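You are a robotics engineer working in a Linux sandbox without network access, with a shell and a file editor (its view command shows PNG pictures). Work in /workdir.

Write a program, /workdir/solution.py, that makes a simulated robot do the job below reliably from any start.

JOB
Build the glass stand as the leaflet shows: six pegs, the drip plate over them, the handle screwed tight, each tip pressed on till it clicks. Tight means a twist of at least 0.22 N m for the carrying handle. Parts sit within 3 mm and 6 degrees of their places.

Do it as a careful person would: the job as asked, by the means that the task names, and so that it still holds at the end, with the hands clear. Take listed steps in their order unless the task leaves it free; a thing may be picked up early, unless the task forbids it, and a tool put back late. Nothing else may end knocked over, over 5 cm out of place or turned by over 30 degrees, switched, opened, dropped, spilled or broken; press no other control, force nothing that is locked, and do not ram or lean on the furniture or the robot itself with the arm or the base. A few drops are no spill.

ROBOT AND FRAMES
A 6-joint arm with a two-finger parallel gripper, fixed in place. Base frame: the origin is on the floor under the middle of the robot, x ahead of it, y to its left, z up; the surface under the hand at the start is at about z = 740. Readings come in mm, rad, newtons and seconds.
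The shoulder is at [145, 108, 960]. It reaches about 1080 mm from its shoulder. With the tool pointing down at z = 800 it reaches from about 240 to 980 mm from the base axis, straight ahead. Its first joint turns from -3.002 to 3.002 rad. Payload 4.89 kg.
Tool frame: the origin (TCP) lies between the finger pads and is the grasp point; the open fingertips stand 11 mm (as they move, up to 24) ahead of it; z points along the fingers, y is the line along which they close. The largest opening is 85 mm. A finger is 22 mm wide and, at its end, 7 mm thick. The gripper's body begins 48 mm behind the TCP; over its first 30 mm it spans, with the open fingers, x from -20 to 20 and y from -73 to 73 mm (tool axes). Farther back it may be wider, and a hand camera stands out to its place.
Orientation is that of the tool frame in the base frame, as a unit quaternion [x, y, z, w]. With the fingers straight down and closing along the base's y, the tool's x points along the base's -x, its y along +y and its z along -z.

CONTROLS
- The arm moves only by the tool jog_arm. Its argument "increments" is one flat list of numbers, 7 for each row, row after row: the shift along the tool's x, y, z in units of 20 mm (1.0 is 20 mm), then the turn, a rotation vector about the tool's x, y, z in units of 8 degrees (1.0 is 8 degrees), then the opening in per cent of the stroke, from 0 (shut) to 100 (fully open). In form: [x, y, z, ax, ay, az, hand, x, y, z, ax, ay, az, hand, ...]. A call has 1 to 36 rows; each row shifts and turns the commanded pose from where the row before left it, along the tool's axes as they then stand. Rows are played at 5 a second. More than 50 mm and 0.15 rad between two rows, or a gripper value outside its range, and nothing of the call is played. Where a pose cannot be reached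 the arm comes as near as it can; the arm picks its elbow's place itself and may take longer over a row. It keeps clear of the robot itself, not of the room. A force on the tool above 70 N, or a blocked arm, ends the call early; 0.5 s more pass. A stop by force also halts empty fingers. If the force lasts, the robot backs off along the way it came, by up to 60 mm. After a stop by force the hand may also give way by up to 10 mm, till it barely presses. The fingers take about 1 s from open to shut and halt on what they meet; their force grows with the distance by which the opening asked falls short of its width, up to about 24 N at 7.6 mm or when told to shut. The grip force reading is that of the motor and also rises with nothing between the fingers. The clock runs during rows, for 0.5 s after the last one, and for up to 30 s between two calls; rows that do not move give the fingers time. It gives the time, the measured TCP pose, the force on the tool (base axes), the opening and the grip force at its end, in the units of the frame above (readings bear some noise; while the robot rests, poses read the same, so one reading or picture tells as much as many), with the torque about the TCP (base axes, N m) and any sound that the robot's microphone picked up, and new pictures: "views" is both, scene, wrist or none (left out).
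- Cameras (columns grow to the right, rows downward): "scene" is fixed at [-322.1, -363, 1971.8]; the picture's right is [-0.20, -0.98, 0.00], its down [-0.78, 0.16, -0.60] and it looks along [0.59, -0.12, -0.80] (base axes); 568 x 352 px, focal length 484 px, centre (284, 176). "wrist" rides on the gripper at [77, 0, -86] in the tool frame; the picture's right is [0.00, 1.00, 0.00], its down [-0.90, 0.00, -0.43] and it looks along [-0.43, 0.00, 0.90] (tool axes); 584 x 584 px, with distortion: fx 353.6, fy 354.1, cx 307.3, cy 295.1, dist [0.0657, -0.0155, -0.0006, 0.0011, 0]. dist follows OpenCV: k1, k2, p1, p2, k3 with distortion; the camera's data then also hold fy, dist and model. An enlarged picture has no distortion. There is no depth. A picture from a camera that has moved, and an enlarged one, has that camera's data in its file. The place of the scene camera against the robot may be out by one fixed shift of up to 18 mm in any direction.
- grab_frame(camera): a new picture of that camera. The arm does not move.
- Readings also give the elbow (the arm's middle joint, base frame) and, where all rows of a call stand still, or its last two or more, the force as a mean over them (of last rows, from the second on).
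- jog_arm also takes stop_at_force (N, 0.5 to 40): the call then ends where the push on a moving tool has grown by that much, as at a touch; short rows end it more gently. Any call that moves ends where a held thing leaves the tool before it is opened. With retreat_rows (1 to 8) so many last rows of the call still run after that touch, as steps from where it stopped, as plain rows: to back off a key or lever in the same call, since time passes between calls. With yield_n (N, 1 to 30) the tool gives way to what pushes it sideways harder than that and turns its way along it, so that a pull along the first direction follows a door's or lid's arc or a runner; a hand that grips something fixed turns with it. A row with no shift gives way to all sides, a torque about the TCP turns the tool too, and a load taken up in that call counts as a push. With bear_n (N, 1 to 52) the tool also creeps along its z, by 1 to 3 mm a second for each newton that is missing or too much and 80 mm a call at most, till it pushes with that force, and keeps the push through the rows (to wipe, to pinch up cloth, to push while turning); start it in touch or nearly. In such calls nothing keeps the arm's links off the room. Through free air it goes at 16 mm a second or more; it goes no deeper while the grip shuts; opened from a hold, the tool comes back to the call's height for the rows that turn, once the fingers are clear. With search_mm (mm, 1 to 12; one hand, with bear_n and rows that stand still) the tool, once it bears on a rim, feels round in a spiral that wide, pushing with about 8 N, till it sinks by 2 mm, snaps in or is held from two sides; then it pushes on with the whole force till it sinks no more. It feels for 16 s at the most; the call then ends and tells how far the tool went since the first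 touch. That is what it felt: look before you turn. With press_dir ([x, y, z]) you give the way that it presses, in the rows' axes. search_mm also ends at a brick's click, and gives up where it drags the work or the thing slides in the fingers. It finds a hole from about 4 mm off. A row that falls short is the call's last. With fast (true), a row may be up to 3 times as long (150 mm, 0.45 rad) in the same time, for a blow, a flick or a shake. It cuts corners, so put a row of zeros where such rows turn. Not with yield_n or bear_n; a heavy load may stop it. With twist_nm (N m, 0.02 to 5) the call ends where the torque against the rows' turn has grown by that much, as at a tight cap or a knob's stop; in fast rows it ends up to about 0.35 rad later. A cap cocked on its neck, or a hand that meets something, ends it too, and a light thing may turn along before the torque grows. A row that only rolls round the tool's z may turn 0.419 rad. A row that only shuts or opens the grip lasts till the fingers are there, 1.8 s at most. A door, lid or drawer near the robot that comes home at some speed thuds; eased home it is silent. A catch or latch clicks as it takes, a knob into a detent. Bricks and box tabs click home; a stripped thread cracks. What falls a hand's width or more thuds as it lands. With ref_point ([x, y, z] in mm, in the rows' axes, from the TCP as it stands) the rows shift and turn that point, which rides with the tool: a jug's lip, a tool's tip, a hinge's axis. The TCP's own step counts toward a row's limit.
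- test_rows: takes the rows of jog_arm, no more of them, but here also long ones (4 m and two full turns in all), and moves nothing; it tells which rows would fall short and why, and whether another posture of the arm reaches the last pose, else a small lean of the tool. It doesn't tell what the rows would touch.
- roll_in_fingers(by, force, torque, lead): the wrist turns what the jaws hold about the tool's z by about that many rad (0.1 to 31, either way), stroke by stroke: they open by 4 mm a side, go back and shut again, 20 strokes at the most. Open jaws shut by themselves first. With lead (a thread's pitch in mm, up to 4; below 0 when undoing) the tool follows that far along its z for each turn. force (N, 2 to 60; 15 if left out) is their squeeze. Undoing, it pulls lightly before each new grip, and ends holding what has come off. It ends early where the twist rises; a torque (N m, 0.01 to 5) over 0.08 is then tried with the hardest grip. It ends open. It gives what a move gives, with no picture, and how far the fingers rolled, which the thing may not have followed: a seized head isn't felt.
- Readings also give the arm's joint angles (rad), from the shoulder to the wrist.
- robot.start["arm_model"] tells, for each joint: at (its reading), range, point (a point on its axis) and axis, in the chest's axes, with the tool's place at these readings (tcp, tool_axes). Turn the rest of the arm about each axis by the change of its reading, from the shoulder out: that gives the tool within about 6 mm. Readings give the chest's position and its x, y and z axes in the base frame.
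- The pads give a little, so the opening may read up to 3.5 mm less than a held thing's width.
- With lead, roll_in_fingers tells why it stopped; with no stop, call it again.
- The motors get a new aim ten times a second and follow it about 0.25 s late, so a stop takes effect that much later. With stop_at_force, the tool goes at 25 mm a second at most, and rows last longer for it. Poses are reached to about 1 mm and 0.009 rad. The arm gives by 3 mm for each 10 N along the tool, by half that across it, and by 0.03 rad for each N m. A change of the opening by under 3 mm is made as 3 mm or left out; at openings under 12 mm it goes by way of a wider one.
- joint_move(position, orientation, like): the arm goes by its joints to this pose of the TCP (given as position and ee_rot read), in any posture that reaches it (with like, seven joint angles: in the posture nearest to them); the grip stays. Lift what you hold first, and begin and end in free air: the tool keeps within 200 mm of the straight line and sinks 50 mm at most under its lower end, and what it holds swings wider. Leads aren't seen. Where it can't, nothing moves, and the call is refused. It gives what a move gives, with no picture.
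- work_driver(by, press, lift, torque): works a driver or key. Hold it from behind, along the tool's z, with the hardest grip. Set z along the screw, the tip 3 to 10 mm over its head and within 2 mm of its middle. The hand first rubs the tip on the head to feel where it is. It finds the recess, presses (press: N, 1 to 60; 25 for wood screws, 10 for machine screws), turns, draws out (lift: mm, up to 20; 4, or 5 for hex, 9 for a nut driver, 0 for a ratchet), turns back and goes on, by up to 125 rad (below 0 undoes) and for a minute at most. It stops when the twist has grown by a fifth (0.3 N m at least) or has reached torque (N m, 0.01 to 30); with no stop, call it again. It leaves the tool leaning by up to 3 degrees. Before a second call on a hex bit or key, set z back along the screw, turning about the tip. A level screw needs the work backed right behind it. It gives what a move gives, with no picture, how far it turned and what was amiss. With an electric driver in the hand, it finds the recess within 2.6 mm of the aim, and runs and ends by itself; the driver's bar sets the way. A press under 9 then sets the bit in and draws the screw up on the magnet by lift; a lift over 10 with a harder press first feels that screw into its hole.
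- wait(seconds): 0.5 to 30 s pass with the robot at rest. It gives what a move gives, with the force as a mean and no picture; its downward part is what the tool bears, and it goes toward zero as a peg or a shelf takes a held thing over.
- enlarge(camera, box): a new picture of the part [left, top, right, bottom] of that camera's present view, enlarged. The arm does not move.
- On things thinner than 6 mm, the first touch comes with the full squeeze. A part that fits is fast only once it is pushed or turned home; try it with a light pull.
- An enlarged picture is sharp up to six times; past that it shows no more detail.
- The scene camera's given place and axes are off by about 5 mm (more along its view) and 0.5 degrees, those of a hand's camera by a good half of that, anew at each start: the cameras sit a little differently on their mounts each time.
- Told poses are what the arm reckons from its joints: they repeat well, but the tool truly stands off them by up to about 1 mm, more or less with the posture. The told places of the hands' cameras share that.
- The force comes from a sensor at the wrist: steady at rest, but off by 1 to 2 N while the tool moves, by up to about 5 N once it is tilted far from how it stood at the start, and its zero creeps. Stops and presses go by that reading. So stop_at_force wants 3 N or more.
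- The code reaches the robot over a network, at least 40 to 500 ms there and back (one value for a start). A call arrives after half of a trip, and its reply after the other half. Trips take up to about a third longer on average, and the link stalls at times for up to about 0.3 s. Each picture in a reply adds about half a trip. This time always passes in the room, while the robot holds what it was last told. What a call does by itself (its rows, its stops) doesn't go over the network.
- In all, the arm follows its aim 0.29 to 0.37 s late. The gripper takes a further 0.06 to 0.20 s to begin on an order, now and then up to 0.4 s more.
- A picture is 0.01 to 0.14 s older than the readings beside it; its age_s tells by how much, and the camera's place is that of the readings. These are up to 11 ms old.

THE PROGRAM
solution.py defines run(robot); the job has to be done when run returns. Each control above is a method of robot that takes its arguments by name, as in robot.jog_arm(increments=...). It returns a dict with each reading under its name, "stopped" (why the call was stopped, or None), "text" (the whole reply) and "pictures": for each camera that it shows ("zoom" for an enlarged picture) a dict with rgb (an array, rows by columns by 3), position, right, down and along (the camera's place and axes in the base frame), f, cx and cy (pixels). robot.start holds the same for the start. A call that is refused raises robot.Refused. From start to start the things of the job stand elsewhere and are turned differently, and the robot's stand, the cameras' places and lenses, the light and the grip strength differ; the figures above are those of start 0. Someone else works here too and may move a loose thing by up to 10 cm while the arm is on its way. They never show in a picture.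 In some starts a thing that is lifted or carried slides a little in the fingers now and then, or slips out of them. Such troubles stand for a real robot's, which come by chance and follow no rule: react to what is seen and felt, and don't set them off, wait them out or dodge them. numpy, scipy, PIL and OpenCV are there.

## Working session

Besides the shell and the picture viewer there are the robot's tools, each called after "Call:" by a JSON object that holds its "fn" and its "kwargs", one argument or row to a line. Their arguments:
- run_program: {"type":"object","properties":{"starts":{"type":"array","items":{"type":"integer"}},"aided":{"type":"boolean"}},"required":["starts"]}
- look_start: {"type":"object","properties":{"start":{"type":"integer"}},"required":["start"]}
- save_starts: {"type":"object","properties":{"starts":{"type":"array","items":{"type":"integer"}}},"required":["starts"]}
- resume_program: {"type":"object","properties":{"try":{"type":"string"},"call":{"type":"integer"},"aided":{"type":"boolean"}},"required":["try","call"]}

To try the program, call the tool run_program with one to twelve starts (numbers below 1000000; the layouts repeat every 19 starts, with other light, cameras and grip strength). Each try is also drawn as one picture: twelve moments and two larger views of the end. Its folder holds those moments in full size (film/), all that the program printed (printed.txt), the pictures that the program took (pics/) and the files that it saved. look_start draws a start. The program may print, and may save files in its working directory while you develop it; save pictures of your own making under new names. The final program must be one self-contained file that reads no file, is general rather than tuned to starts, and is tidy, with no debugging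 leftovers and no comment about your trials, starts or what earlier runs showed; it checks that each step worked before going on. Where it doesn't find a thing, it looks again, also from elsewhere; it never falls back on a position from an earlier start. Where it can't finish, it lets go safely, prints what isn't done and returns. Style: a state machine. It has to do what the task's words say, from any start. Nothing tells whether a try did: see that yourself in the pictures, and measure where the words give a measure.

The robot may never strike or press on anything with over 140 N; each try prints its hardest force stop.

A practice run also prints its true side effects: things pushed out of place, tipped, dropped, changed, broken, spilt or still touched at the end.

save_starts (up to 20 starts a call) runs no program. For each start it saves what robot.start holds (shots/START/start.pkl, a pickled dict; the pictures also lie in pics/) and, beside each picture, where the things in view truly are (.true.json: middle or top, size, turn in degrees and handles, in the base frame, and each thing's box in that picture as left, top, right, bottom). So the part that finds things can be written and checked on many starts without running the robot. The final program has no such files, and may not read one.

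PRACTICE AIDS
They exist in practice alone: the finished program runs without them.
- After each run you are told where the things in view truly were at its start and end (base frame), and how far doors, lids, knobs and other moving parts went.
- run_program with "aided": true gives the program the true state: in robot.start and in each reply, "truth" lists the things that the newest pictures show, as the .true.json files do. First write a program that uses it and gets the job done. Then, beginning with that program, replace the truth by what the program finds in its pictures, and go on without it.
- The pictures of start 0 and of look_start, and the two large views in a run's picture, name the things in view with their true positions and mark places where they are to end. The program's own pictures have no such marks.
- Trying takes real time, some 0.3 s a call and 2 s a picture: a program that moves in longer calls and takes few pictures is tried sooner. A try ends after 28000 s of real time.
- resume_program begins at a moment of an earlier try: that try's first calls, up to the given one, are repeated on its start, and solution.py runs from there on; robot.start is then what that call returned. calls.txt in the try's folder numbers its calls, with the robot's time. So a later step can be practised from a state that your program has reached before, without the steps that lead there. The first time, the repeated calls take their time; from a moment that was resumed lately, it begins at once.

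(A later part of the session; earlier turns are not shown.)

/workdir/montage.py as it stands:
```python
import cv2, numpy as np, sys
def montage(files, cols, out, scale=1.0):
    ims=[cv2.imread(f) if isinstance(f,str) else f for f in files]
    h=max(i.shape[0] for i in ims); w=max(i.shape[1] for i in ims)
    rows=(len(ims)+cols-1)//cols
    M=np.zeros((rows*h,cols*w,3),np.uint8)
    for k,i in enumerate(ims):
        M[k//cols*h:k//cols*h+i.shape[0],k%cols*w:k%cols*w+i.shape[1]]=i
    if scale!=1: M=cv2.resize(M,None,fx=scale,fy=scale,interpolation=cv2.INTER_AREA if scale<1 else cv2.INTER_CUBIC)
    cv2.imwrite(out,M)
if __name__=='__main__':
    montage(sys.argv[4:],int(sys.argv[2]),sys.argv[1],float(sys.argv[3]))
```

Call:
{"fn": "run_program", "kwargs": {
  "starts": [95,96,97,98,99,100,101,102,103,104],
  "aided": true
}}

```text
start 95: the program ran to its end; ended at 46 s after 31 calls; force stops 0; side effects: none; picture: runs/010_start95/film.png
truly, at the start (base frame, mm): chrome peg middle [363.0, -624.0, 813.0], turned -135.0 degrees; chrome peg middle [328.0, -660.0, 813.0], turned -135.0 degrees; chrome peg middle [292.0, -695.0, 813.0], turned -135.0 degrees; chrome peg middle [398.0, -660.0, 813.0], turned -135.0 degrees; chrome peg middle [363.0, -695.0, 813.0], turned -135.0 degrees; chrome peg middle [328.0, -730.0, 813.0], turned -135.0 degrees; drip plate middle [831.0, -278.0, 752.0], turned -35.0 degrees; carrying handle middle [649.0, -358.0, 758.0], turned -30.0 degrees; peg tip middle [273.0, -464.0, 750.0], turned -64.0 degrees; peg tip middle [247.0, -573.0, 750.0], turned 100.0 degrees; peg tip middle [373.0, -560.0, 750.0], turned 111.0 degrees; peg tip middle [393.0, -345.0, 750.0], turned -33.0 degrees; peg tip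 middle [213.0, -474.0, 750.0], turned -151.0 degrees
truly, at the end (base frame, mm): chrome peg middle [363.0, -624.0, 813.0], turned -135.0 degrees; chrome peg middle [328.0, -660.0, 813.0], turned -135.0 degrees; chrome peg middle [292.0, -695.0, 813.0], turned -135.0 degrees; chrome peg middle [398.0, -660.0, 813.0], turned -135.0 degrees; chrome peg middle [363.0, -695.0, 813.0], turned -135.0 degrees; chrome peg middle [328.0, -730.0, 813.0], turned -135.0 degrees; drip plate middle [831.0, -278.0, 752.0], turned -35.0 degrees; carrying handle middle [649.0, -358.0, 758.0], turned -30.0 degrees; peg tip middle [273.0, -464.0, 750.0], turned -64.0 degrees; peg tip middle [247.0, -573.0, 750.0], turned 100.0 degrees; peg tip middle [373.0, -560.0, 750.0], turned 111.0 degrees; peg tip middle [393.0, -345.0, 750.0], turned -33.0 degrees; peg tip middle [316.0, -806.0, 750.0], turned -97.0 degrees; peg tip middle [213.0, -474.0, 750.0], turned -151.0 degrees; glass stand base middle [494.0, -465.0, 771.0], turned -135.0 degrees

start 96: the program ran to its end; ended at 49 s after 31 calls; force stops 0; side effects: none; picture: runs/010_start96/film.png
truly, at the start (base frame, mm): chrome peg middle [398.0, -589.0, 813.0], turned -135.0 degrees; chrome peg middle [363.0, -624.0, 813.0], turned -135.0 degrees; chrome peg middle [328.0, -660.0, 813.0], turned -135.0 degrees; chrome peg middle [434.0, -624.0, 813.0], turned -135.0 degrees; chrome peg middle [398.0, -660.0, 813.0], turned -135.0 degrees; chrome peg middle [363.0, -695.0, 813.0], turned -135.0 degrees; drip plate middle [744.0, -128.0, 752.0], turned -173.0 degrees; carrying handle middle [319.0, -473.0, 758.0], turned 172.0 degrees; peg tip middle [434.0, -810.0, 750.0], turned 89.0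 degrees; peg tip middle [578.0, -224.0, 750.0], turned 43.0 degrees; peg tip middle [501.0, -606.0, 750.0], turned -137.0 degrees; peg tip middle [214.0, -505.0, 750.0], turned 112.0 degrees; peg tip middle [154.0, -523.0, 750.0], turned 124.0 degrees; peg tip middle [501.0, -711.0, 750.0], turned -30.0 degrees; glass stand base middle [529.0, -430.0, 771.0], turned -135.0 degrees
truly, at the end (base frame, mm): chrome peg middle [398.0, -589.0, 813.0], turned -135.0 degrees; chrome peg middle [363.0, -624.0, 813.0], turned -135.0 degrees; chrome peg middle [328.0, -660.0, 813.0], turned -135.0 degrees; chrome peg middle [434.0, -624.0, 813.0], turned -135.0 degrees; chrome peg middle [398.0, -660.0, 813.0], turned -135.0 degrees; chrome peg middle [363.0, -695.0, 813.0], turned -135.0 degrees; drip plate middle [744.0, -128.0, 752.0], turned -173.0 degrees; carrying handle middle [319.0, -473.0, 758.0], turned 172.0 degrees; peg tip middle [434.0, -810.0, 750.0], turned 89.0 degrees; peg tip middle [578.0, -224.0, 750.0], turned 43.0 degrees; peg tip middle [501.0, -606.0, 750.0], turned -137.0 degrees; peg tip middle [214.0, -505.0, 750.0], turned 112.0 degrees; peg tip middle [154.0, -523.0, 750.0], turned 124.0 degrees; peg tip middle [501.0, -711.0, 750.0], turned -30.0 degrees; glass stand base middle [529.0, -430.0, 771.0], turned -135.0 degrees

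start 97: the program ran to its end; ended at 56 s after 31 calls; force stops 0; side effects: none; picture: runs/010_start97/film.png
truly, at the start (base frame, mm): chrome peg middle [434.0, -624.0, 813.0], turned -135.0 degrees; chrome peg middle [398.0, -660.0, 813.0], turned -135.0 degrees; chrome peg middle [363.0, -695.0, 813.0], turned -135.0 degrees; chrome peg middle [469.0, -660.0, 813.0], turned -135.0 degrees; chrome peg middle [434.0, -695.0, 813.0], turned -135.0 degrees; chrome peg middle [398.0, -730.0, 813.0], turned -135.0 degrees; drip plate middle [748.0, -276.0, 752.0], turned 139.0 degrees; carrying handle middle [457.0, -274.0, 752.0], turned -133.0 degrees; peg tip middle [425.0, -350.0, 750.0], turned -82.0 degrees; peg tip middle [296.0, -515.0, 750.0], turned -138.0 degrees; peg tip middle [302.0, -575.0, 750.0], turned 94.0 degrees; peg tip middle [353.0, -530.0, 750.0], turned 85.0 degrees; peg tip middle [424.0, -546.0, 750.0], turned -119.0 degrees; peg tip middle [265.0, -658.0, 750.0], turned -173.0 degrees
truly, at the end (base frame, mm): chrome peg middle [434.0, -624.0, 813.0], turned -135.0 degrees; chrome peg middle [398.0, -660.0, 813.0], turned -135.0 degrees; chrome peg middle [363.0, -695.0, 813.0], turned -135.0 degrees; chrome peg middle [469.0, -660.0, 813.0], turned -135.0 degrees; chrome peg middle [434.0, -695.0, 813.0], turned -135.0 degrees; chrome peg middle [398.0, -730.0, 813.0], turned -135.0 degrees; drip plate middle [748.0, -276.0, 752.0], turned 139.0 degrees; carrying handle middle [457.0, -274.0, 752.0], turned -133.0 degrees; peg tip middle [425.0, -350.0, 750.0], turned -82.0 degrees; peg tip middle [296.0, -515.0, 750.0], turned -138.0 degrees; peg tip middle [302.0, -575.0, 750.0], turned 94.0 degrees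; peg tip middle [353.0, -530.0, 750.0], turned 85.0 degrees; peg tip middle [424.0, -546.0, 750.0], turned -119.0 degrees; peg tip middle [265.0, -658.0, 750.0], turned -173.0 degrees; glass stand base middle [564.0, -465.0, 771.0], turned -135.0 degrees

start 98: the program ran to its end; ended at 54 s after 31 calls; force stops 0; side effects: none; picture: runs/010_start98/film.png
truly, at the start (base frame, mm): chrome peg middle [434.0, -624.0, 813.0], turned -135.0 degrees; chrome peg middle [398.0, -660.0, 813.0], turned -135.0 degrees; chrome peg middle [363.0, -695.0, 813.0], turned -135.0 degrees; chrome peg middle [469.0, -660.0, 813.0], turned -135.0 degrees; chrome peg middle [434.0, -695.0, 813.0], turned -135.0 degrees; chrome peg middle [398.0, -730.0, 813.0], turned -135.0 degrees; drip plate middle [862.0, -249.0, 752.0], turned 86.0 degrees; carrying handle middle [737.0, -409.0, 758.0], turned 131.0 degrees; peg tip middle [591.0, -654.0, 750.0], turned 40.0 degrees; peg tip middle [392.0, -564.0, 750.0], turned 102.0 degrees; peg tip middle [540.0, -287.0, 750.0], turned 163.0 degrees; peg tip middle [272.0, -748.0, 750.0], turned -75.0 degrees; peg tip middle [329.0, -617.0, 750.0], turned 19.0 degrees; peg tip middle [293.0, -455.0, 750.0], turned -116.0 degrees
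truly, at the end (base frame, mm): chrome peg middle [434.0, -624.0, 813.0], turned -135.0 degrees; chrome peg middle [398.0, -660.0, 813.0], turned -135.0 degrees; chrome peg middle [363.0, -695.0, 813.0], turned -135.0 degrees; chrome peg middle [469.0, -660.0, 813.0], turned -135.0 degrees; chrome peg middle [434.0, -695.0, 813.0], turned -135.0 degrees; chrome peg middle [398.0, -730.0, 813.0], turned -135.0 degrees; drip plate middle [862.0, -249.0, 752.0], turned 86.0 degrees; carrying handle middle [737.0, -409.0, 758.0], turned 131.0 degrees; peg tip middle [591.0, -654.0, 750.0], turned 40.0 degrees; peg tip middle [392.0, -564.0, 750.0], turned 102.0 degrees; peg tip middle [272.0, -748.0, 750.0], turned -75.0 degrees; peg tip middle [329.0, -617.0, 750.0], turned 19.0 degrees; peg tip middle [293.0, -455.0, 750.0], turned -116.0 degrees; glass stand base middle [564.0, -465.0, 771.0], turned -135.0 degrees

start 99: the program ran to its end; ended at 51 s after 31 calls; force stops 0; side effects: none; picture: runs/010_start99/film.png
truly, at the start (base frame, mm): chrome peg middle [398.0, -660.0, 813.0], turned -135.0 degrees; chrome peg middle [363.0, -695.0, 813.0], turned -135.0 degrees; chrome peg middle [328.0, -730.0, 813.0], turned -135.0 degrees; chrome peg middle [434.0, -695.0, 813.0], turned -135.0 degrees; chrome peg middle [398.0, -730.0, 813.0], turned -135.0 degrees; chrome peg middle [363.0, -766.0, 813.0], turned -135.0 degrees; drip plate middle [728.0, -286.0, 752.0], turned 96.0 degrees; carrying handle middle [344.0, -419.0, 758.0], turned -169.0 degrees; peg tip middle [230.0, -676.0, 750.0], turned -163.0 degrees; peg tip middle [328.0, -510.0, 750.0], turned 115.0 degrees; peg tip middle [563.0, -666.0, 750.0], turned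 7.0 degrees; peg tip middle [227.0, -569.0, 750.0], turned -17.0 degrees; peg tip middle [313.0, -644.0, 750.0], turned -101.0 degrees; peg tip middle [395.0, -868.0, 750.0], turned -146.0 degrees; glass stand base middle [529.0, -500.0, 771.0], turned -135.0 degrees
truly, at the end (base frame, mm): chrome peg middle [398.0, -660.0, 813.0], turned -135.0 degrees; chrome peg middle [363.0, -695.0, 813.0], turned -135.0 degrees; chrome peg middle [328.0, -730.0, 813.0], turned -135.0 degrees; chrome peg middle [434.0, -695.0, 813.0], turned -135.0 degrees; chrome peg middle [398.0, -730.0, 813.0], turned -135.0 degrees; chrome peg middle [363.0, -766.0, 813.0], turned -135.0 degrees; drip plate middle [728.0, -286.0, 752.0], turned 96.0 degrees; carrying handle middle [344.0, -419.0, 758.0], turned -169.0 degrees; peg tip middle [230.0, -676.0, 750.0], turned -163.0 degrees; peg tip middle [328.0, -510.0, 750.0], turned 115.0 degrees; peg tip middle [563.0, -666.0, 750.0], turned 7.0 degrees; peg tip middle [227.0, -569.0, 750.0], turned -17.0 degrees; peg tip middle [313.0, -644.0, 750.0], turned -101.0 degrees; peg tip middle [395.0, -868.0, 750.0], turned -146.0 degrees; glass stand base middle [529.0, -500.0, 771.0], turned -135.0 degrees

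start 100: the program ran to its end; ended at 52 s after 31 calls; force stops 0; side effects: none; picture: runs/010_start100/film.png
truly, at the start (base frame, mm): chrome peg middle [434.0, -624.0, 813.0], turned -135.0 degrees; chrome peg middle [398.0, -660.0, 813.0], turned -135.0 degrees; chrome peg middle [363.0, -695.0, 813.0], turned -135.0 degrees; chrome peg middle [469.0, -660.0, 813.0], turned -135.0 degrees; chrome peg middle [434.0, -695.0, 813.0], turned -135.0 degrees; chrome peg middle [398.0, -730.0, 813.0], turned -135.0 degrees; drip plate middle [729.0, -203.0, 752.0], turned 37.0 degrees; carrying handle middle [434.0, -401.0, 758.0], turned -136.0 degrees; peg tip middle [185.0, -617.0, 750.0], turned 83.0 degrees; peg tip middle [529.0, -274.0, 750.0], turned -4.0 degrees; peg tip middle [318.0, -515.0, 750.0], turned -174.0 degrees; peg tip middle [417.0, -790.0, 750.0], turned 104.0 degrees; peg tip middle [326.0, -416.0, 750.0], turned -180.0 degrees; peg tip middle [244.0, -482.0, 750.0], turned -110.0 degrees; glass stand base middle [564.0, -465.0, 771.0], turned -135.0 degrees
truly, at the end (base frame, mm): chrome peg middle [434.0, -624.0, 813.0], turned -135.0 degrees; chrome peg middle [398.0, -660.0, 813.0], turned -135.0 degrees; chrome peg middle [363.0, -695.0, 813.0], turned -135.0 degrees; chrome peg middle [469.0, -660.0, 813.0], turned -135.0 degrees; chrome peg middle [434.0, -695.0, 813.0], turned -135.0 degrees; chrome peg middle [398.0, -730.0, 813.0], turned -135.0 degrees; drip plate middle [729.0, -203.0, 752.0], turned 37.0 degrees; carrying handle middle [434.0, -401.0, 758.0], turned -136.0 degrees; peg tip middle [185.0, -617.0, 750.0], turned 83.0 degrees; peg tip middle [529.0, -274.0, 750.0], turned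 -4.0 degrees; peg tip middle [318.0, -515.0, 750.0], turned -174.0 degrees; peg tip middle [417.0, -790.0, 750.0], turned 104.0 degrees; peg tip middle [326.0, -416.0, 750.0], turned -180.0 degrees; peg tip middle [244.0, -482.0, 750.0], turned -110.0 degrees; glass stand base middle [564.0, -465.0, 771.0], turned -135.0 degrees

start 101: the program ran to its end; ended at 49 s after 31 calls; force stops 0; side effects: none; picture: runs/010_start101/film.png
truly, at the start (base frame, mm): chrome peg middle [363.0, -695.0, 813.0], turned -135.0 degrees; chrome peg middle [328.0, -730.0, 813.0], turned -135.0 degrees; chrome peg middle [292.0, -766.0, 813.0], turned -135.0 degrees; chrome peg middle [398.0, -730.0, 813.0], turned -135.0 degrees; chrome peg middle [363.0, -766.0, 813.0], turned -135.0 degrees; chrome peg middle [328.0, -801.0, 813.0], turned -135.0 degrees; drip plate middle [791.0, -268.0, 752.0], turned -173.0 degrees; carrying handle middle [560.0, -371.0, 758.0], turned -44.0 degrees; peg tip middle [454.0, -374.0, 750.0], turned 163.0 degrees; peg tip middle [335.0, -615.0, 750.0], turned -51.0 degrees; peg tip middle [276.0, -655.0, 750.0], turned -32.0 degrees; peg tip middle [472.0, -723.0, 750.0], turned -49.0 degrees; peg tip middle [577.0, -665.0, 750.0], turned -59.0 degrees; peg tip middle [187.0, -660.0, 750.0], turned 110.0 degrees; glass stand base middle [494.0, -536.0, 771.0], turned -135.0 degrees
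truly, at the end (base frame, mm): chrome peg middle [398.0, -730.0, 813.0], turned -135.0 degrees; drip plate middle [791.0, -268.0, 752.0], turned -173.0 degrees; carrying handle middle [560.0, -371.0, 758.0], turned -44.0 degrees; peg tip middle [454.0, -374.0, 750.0], turned 163.0 degrees; peg tip middle [335.0, -615.0, 750.0], turned -51.0 degrees; peg tip middle [276.0, -655.0, 750.0], turned -32.0 degrees; peg tip middle [472.0, -723.0, 750.0], turned -49.0 degrees; peg tip middle [577.0, -665.0, 750.0], turned -59.0 degrees; peg tip middle [187.0, -660.0, 750.0], turned 110.0 degrees; glass stand base middle [494.0, -536.0, 771.0], turned -135.0 degrees; leaflet middle [750.0, -705.0, 873.0], turned -132.0 degrees

start 102: the program ran to its end; ended at 48 s after 31 calls; force stops 0; side effects: none; picture: runs/010_start102/film.png
truly, at the start (base frame, mm): chrome peg middle [398.0, -589.0, 813.0], turned -135.0 degrees; chrome peg middle [363.0, -624.0, 813.0], turned -135.0 degrees; chrome peg middle [327.0, -660.0, 813.0], turned -135.0 degrees; chrome peg middle [433.0, -624.0, 813.0], turned -135.0 degrees; chrome peg middle [398.0, -660.0, 813.0], turned -135.0 degrees; chrome peg middle [363.0, -695.0, 813.0], turned -135.0 degrees; drip plate middle [760.0, -218.0, 752.0], turned -48.0 degrees; carrying handle middle [410.0, -246.0, 752.0], turned 50.0 degrees; peg tip middle [253.0, -410.0, 750.0], turned -162.0 degrees; peg tip middle [139.0, -576.0, 750.0], turned 31.0 degrees; peg tip middle [171.0, -716.0, 750.0], turned 53.0 degrees; peg tip middle [370.0, -378.0, 750.0], turned 179.0 degrees; peg tip middle [315.0, -404.0, 750.0], turned 54.0 degrees; peg tip middle [461.0, -575.0, 750.0], turned -7.0 degrees; glass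 stand base middle [529.0, -430.0, 771.0], turned -135.0 degrees; leaflet middle [679.0, -691.0, 873.0], turned -125.0 degrees
truly, at the end (base frame, mm): chrome peg middle [398.0, -589.0, 813.0], turned -135.0 degrees; chrome peg middle [363.0, -624.0, 813.0], turned -135.0 degrees; chrome peg middle [327.0, -660.0, 813.0], turned -135.0 degrees; chrome peg middle [433.0, -624.0, 813.0], turned -135.0 degrees; chrome peg middle [398.0, -660.0, 813.0], turned -135.0 degrees; chrome peg middle [363.0, -695.0, 813.0], turned -135.0 degrees; drip plate middle [760.0, -218.0, 752.0], turned -48.0 degrees; carrying handle middle [410.0, -246.0, 752.0], turned 50.0 degrees; peg tip middle [253.0, -410.0, 750.0], turned -162.0 degrees; peg tip middle [139.0, -576.0, 750.0], turned 31.0 degrees; peg tip middle [370.0, -378.0, 750.0], turned 179.0 degrees; peg tip middle [315.0, -404.0, 750.0], turned 54.0 degrees; peg tip middle [461.0, -575.0, 750.0], turned -7.0 degrees; glass stand base middle [529.0, -430.0, 771.0], turned -135.0 degrees

start 103: the program ran to its end; ended at 51 s after 31 calls; force stops 0; side effects: none; picture: runs/010_start103/film.png
truly, at the start (base frame, mm): chrome peg middle [327.0, -518.0, 813.0], turned -135.0 degrees; chrome peg middle [292.0, -554.0, 813.0], turned -135.0 degrees; chrome peg middle [257.0, -589.0, 813.0], turned -135.0 degrees; chrome peg middle [363.0, -554.0, 813.0], turned -135.0 degrees; chrome peg middle [327.0, -589.0, 813.0], turned -135.0 degrees; chrome peg middle [292.0, -624.0, 813.0], turned -135.0 degrees; drip plate middle [610.0, -76.0, 752.0], turned -155.0 degrees; carrying handle middle [371.0, -207.0, 758.0], turned -1.0 degrees; peg tip middle [70.0, -588.0, 750.0], turned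 72.0 degrees; peg tip middle [340.0, -683.0, 750.0], turned -137.0 degrees; peg tip middle [300.0, -288.0, 750.0], turned 171.0 degrees; peg tip middle [333.0, -446.0, 750.0], turned -72.0 degrees; peg tip middle [264.0, -336.0, 750.0], turned 29.0 degrees; peg tip middle [293.0, -402.0, 750.0], turned 52.0 degrees; glass stand base middle [458.0, -359.0, 771.0], turned -135.0 degrees; leaflet middle [657.0, -585.0, 873.0], turned -136.0 degrees
truly, at the end (base frame, mm): chrome peg middle [327.0, -518.0, 813.0], turned -135.0 degrees; chrome peg middle [292.0, -554.0, 813.0], turned -135.0 degrees; chrome peg middle [257.0, -589.0, 813.0], turned -135.0 degrees; chrome peg middle [363.0, -554.0, 813.0], turned -135.0 degrees; chrome peg middle [327.0, -589.0, 813.0], turned -135.0 degrees; chrome peg middle [292.0, -624.0, 813.0], turned -135.0 degrees; drip plate middle [610.0, -76.0, 752.0], turned -155.0 degrees; carrying handle middle [371.0, -207.0, 758.0], turned -1.0 degrees; peg tip middle [70.0, -588.0, 750.0], turned 72.0 degrees; peg tip middle [340.0, -683.0, 750.0], turned -137.0 degrees; peg tip middle [300.0, -288.0, 750.0], turned 171.0 degrees; peg tip middle [333.0, -446.0, 750.0], turned -72.0 degrees; peg tip middle [264.0, -336.0, 750.0], turned 29.0 degrees; peg tip middle [293.0, -402.0, 750.0], turned 52.0 degrees; glass stand base middle [458.0, -359.0, 771.0], turned -135.0 degrees

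start 104: the program ran to its end; ended at 48 s after 31 calls; force stops 0; side effects: none; picture: runs/010_start104/film.png
truly, at the start (base frame, mm): chrome peg middle [433.0, -554.0, 813.0], turned -135.0 degrees; chrome peg middle [398.0, -589.0, 813.0], turned -135.0 degrees; chrome peg middle [363.0, -624.0, 813.0], turned -135.0 degrees; chrome peg middle [469.0, -589.0, 813.0], turned -135.0 degrees; chrome peg middle [433.0, -624.0, 813.0], turned -135.0 degrees; chrome peg middle [398.0, -660.0, 813.0], turned -135.0 degrees; drip plate middle [664.0, -128.0, 752.0], turned -120.0 degrees; carrying handle middle [366.0, -280.0, 758.0], turned -152.0 degrees; peg tip middle [243.0, -456.0, 750.0], turned 104.0 degrees; peg tip middle [382.0, -718.0, 750.0], turned 138.0 degrees; peg tip middle [438.0, -795.0, 750.0], turned -4.0 degrees; peg tip middle [413.0, -339.0, 750.0], turned -148.0 degrees; peg tip middle [382.0, -410.0, 750.0], turned -50.0 degrees; peg tip middle [331.0, -535.0, 750.0], turned -163.0 degrees
truly, at the end (base frame, mm): chrome peg middle [433.0, -554.0, 813.0], turned -135.0 degrees; chrome peg middle [398.0, -589.0, 813.0], turned -135.0 degrees; chrome peg middle [363.0, -624.0, 813.0], turned -135.0 degrees; chrome peg middle [469.0, -589.0, 813.0], turned -135.0 degrees; chrome peg middle [433.0, -624.0, 813.0], turned -135.0 degrees; chrome peg middle [398.0, -660.0, 813.0], turned -135.0 degrees; drip plate middle [664.0, -128.0, 752.0], turned -120.0 degrees; carrying handle middle [366.0, -280.0, 758.0], turned -152.0 degrees; peg tip middle [243.0, -456.0, 750.0], turned 104.0 degrees; peg tip middle [382.0, -718.0, 750.0], turned 138.0 degrees; peg tip middle [438.0, -795.0, 750.0], turned -4.0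 degrees; peg tip middle [413.0, -339.0, 750.0], turned -148.0 degrees; peg tip middle [382.0, -410.0, 750.0], turned -50.0 degrees; peg tip middle [331.0, -535.0, 750.0], turned -163.0 degrees; glass stand base middle [564.0, -395.0, 771.0], turned -135.0 degrees
```

```bash
ls /workdir/runs
```

```text
002_start1
003_start2
004_start2
005_start2
006_start2
007_start2
008_start2
009_start2
010_start100
010_start101
010_start102
010_start103
010_start104
010_start95
010_start96
010_start97
010_start98
010_start99
```

Call:
{"fn": "run_program", "kwargs": {
  "starts": [107,108,109,113],
  "aided": true
}}

```text
start 107: the program ran to its end; ended at 54 s after 31 calls; force stops 0; side effects: none; picture: runs/011_start107/film.png
truly, at the start (base frame, mm): chrome peg middle [363.0, -554.0, 813.0], turned -135.0 degrees; chrome peg middle [328.0, -589.0, 813.0], turned -135.0 degrees; chrome peg middle [292.0, -624.0, 813.0], turned -135.0 degrees; chrome peg middle [398.0, -589.0, 813.0], turned -135.0 degrees; chrome peg middle [363.0, -624.0, 813.0], turned -135.0 degrees; chrome peg middle [328.0, -660.0, 813.0], turned -135.0 degrees; drip plate middle [653.0, -159.0, 752.0], turned -147.0 degrees; carrying handle middle [278.0, -466.0, 758.0], turned 80.0 degrees; peg tip middle [443.0, -710.0, 750.0], turned -45.0 degrees; peg tip middle [371.0, -247.0, 750.0], turned -177.0 degrees; peg tip middle [211.0, -549.0, 750.0], turned 38.0 degrees; peg tip middle [151.0, -515.0, 750.0], turned -85.0 degrees; peg tip middle [168.0, -401.0, 750.0], turned 146.0 degrees; peg tip middle [324.0, -325.0, 750.0], turned 84.0 degrees
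truly, at the end (base frame, mm): chrome peg middle [363.0, -554.0, 813.0], turned -135.0 degrees; chrome peg middle [328.0, -589.0, 813.0], turned -135.0 degrees; chrome peg middle [292.0, -624.0, 813.0], turned -135.0 degrees; chrome peg middle [398.0, -589.0, 813.0], turned -135.0 degrees; chrome peg middle [363.0, -624.0, 813.0], turned -135.0 degrees; chrome peg middle [328.0, -660.0, 813.0], turned -135.0 degrees; drip plate middle [653.0, -159.0, 752.0], turned -147.0 degrees; carrying handle middle [278.0, -466.0, 758.0], turned 80.0 degrees; peg tip middle [443.0, -710.0, 750.0], turned -45.0 degrees; peg tip middle [371.0, -247.0, 750.0], turned -177.0 degrees; peg tip middle [211.0, -549.0, 750.0], turned 38.0 degrees; peg tip middle [151.0, -515.0, 750.0], turned -85.0 degrees; peg tip middle [168.0, -401.0, 750.0], turned 146.0 degrees; peg tip middle [324.0, -325.0, 750.0], turned 84.0 degrees; glass stand base middle [494.0, -394.0, 771.0], turned -135.0 degrees

start 108: the program ran to its end; ended at 53 s after 31 calls; force stops 0; side effects: none; picture: runs/011_start108/film.png
truly, at the start (base frame, mm): chrome peg middle [363.0, -554.0, 813.0], turned -135.0 degrees; chrome peg middle [328.0, -589.0, 813.0], turned -135.0 degrees; chrome peg middle [292.0, -624.0, 813.0], turned -135.0 degrees; chrome peg middle [398.0, -589.0, 813.0], turned -135.0 degrees; chrome peg middle [363.0, -624.0, 813.0], turned -135.0 degrees; chrome peg middle [328.0, -660.0, 813.0], turned -135.0 degrees; drip plate middle [716.0, -102.0, 752.0], turned -179.0 degrees; carrying handle middle [563.0, -238.0, 815.0], turned -143.0 degrees; peg tip middle [450.0, -180.0, 750.0], turned -21.0 degrees; peg tip middle [217.0, -670.0, 750.0], turned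 -156.0 degrees; peg tip middle [325.0, -262.0, 750.0], turned 48.0 degrees; peg tip middle [155.0, -527.0, 750.0], turned 61.0 degrees; peg tip middle [292.0, -417.0, 750.0], turned 125.0 degrees; peg tip middle [161.0, -593.0, 750.0], turned -128.0 degrees; glass stand base middle [494.0, -394.0, 771.0], turned -135.0 degrees
truly, at the end (base frame, mm): chrome peg middle [363.0, -554.0, 813.0], turned -135.0 degrees; chrome peg middle [328.0, -589.0, 813.0], turned -135.0 degrees; chrome peg middle [292.0, -624.0, 813.0], turned -135.0 degrees; chrome peg middle [398.0, -589.0, 813.0], turned -135.0 degrees; chrome peg middle [363.0, -624.0, 813.0], turned -135.0 degrees; chrome peg middle [328.0, -660.0, 813.0], turned -135.0 degrees; drip plate middle [716.0, -102.0, 752.0], turned -179.0 degrees; carrying handle middle [563.0, -238.0, 815.0], turned -143.0 degrees; peg tip middle [450.0, -180.0, 750.0], turned -21.0 degrees; peg tip middle [217.0, -670.0, 750.0], turned -156.0 degrees; peg tip middle [325.0, -262.0, 750.0], turned 48.0 degrees; peg tip middle [292.0, -417.0, 750.0], turned 125.0 degrees; peg tip middle [161.0, -593.0, 750.0], turned -128.0 degrees; glass stand base middle [494.0, -394.0, 771.0], turned -135.0 degrees

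start 109: the program ran to its end; ended at 54 s after 31 calls; force stops 0; side effects: none; picture: runs/011_start109/film.png
truly, at the start (base frame, mm): chrome peg middle [434.0, -553.0, 813.0], turned -135.0 degrees; chrome peg middle [398.0, -589.0, 813.0], turned -135.0 degrees; chrome peg middle [363.0, -624.0, 813.0], turned -135.0 degrees; chrome peg middle [469.0, -589.0, 813.0], turned -135.0 degrees; chrome peg middle [434.0, -624.0, 813.0], turned -135.0 degrees; chrome peg middle [398.0, -660.0, 813.0], turned -135.0 degrees; drip plate middle [783.0, -129.0, 752.0], turned -50.0 degrees; carrying handle middle [696.0, -282.0, 758.0], turned 107.0 degrees; peg tip middle [233.0, -513.0, 750.0], turned 150.0 degrees; peg tip middle [317.0, -471.0, 750.0], turned 40.0 degrees; peg tip middle [303.0, -364.0, 750.0], turned -167.0 degrees; peg tip middle [548.0, -595.0, 750.0], turned 168.0 degrees; peg tip middle [394.0, -276.0, 750.0], turned 105.0 degrees; peg tip middle [282.0, -418.0, 750.0], turned -72.0 degrees; glass stand base middle [564.0, -394.0, 771.0], turned -135.0 degrees
truly, at the end (base frame, mm): chrome peg middle [434.0, -553.0, 813.0], turned -135.0 degrees; chrome peg middle [398.0, -589.0, 813.0], turned -135.0 degrees; chrome peg middle [363.0, -624.0, 813.0], turned -135.0 degrees; chrome peg middle [469.0, -589.0, 813.0], turned -135.0 degrees; chrome peg middle [434.0, -624.0, 813.0], turned -135.0 degrees; chrome peg middle [398.0, -660.0, 813.0], turned -135.0 degrees; drip plate middle [783.0, -129.0, 752.0], turned -50.0 degrees; carrying handle middle [696.0, -282.0, 758.0], turned 107.0 degrees; peg tip middle [233.0, -513.0, 750.0], turned 150.0 degrees; peg tip middle [317.0, -471.0, 750.0], turned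 40.0 degrees; peg tip middle [303.0, -364.0, 750.0], turned -167.0 degrees; peg tip middle [548.0, -595.0, 750.0], turned 168.0 degrees; peg tip middle [394.0, -276.0, 750.0], turned 105.0 degrees; peg tip middle [282.0, -418.0, 750.0], turned -72.0 degrees; glass stand base middle [564.0, -394.0, 771.0], turned -135.0 degrees

start 113: the program ran to its end; ended at 51 s after 31 calls; force stops 0; side effects: none; picture: runs/011_start113/film.png
truly, at the start (base frame, mm): chrome peg middle [327.0, -589.0, 813.0], turned -135.0 degrees; chrome peg middle [292.0, -624.0, 813.0], turned -135.0 degrees; chrome peg middle [257.0, -660.0, 813.0], turned -135.0 degrees; chrome peg middle [363.0, -624.0, 813.0], turned -135.0 degrees; chrome peg middle [327.0, -660.0, 813.0], turned -135.0 degrees; chrome peg middle [292.0, -695.0, 813.0], turned -135.0 degrees; drip plate middle [722.0, -214.0, 752.0], turned 57.0 degrees; carrying handle middle [550.0, -152.0, 758.0], turned 48.0 degrees; peg tip middle [423.0, -252.0, 750.0], turned 146.0 degrees; peg tip middle [401.0, -777.0, 750.0], turned -78.0 degrees; peg tip middle [430.0, -734.0, 750.0], turned -12.0 degrees; peg tip middle [165.0, -741.0, 750.0], turned -100.0 degrees; peg tip middle [69.0, -522.0, 750.0], turned -30.0 degrees; peg tip middle [151.0, -659.0, 750.0], turned 14.0 degrees; glass stand base middle [458.0, -430.0, 771.0], turned -135.0 degrees
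truly, at the end (base frame, mm): chrome peg middle [292.0, -624.0, 813.0], turned -135.0 degrees; chrome peg middle [257.0, -660.0, 813.0], turned -135.0 degrees; drip plate middle [722.0, -214.0, 752.0], turned 57.0 degrees; carrying handle middle [550.0, -152.0, 758.0], turned 48.0 degrees; peg tip middle [423.0, -252.0, 750.0], turned 146.0 degrees; peg tip middle [430.0, -734.0, 750.0], turned -12.0 degrees; peg tip middle [69.0, -522.0, 750.0], turned -30.0 degrees; glass stand base middle [458.0, -430.0, 771.0], turned -135.0 degrees
```

```bash
cd /workdir/runs; python3 ../montage.py ../m2.png 5 0.62 010_start103/{sur0,sur1,sur2,sur3,hold0}.png 010_start98/{sur0,sur1,sur2,sur3,hold1}.png 011_start108/{sur1,sur2,han0,peg0,cal1}.png 010_start101/{sur1,sur2,han0,peg0,cal1}.png
```

```text
(no output)
```

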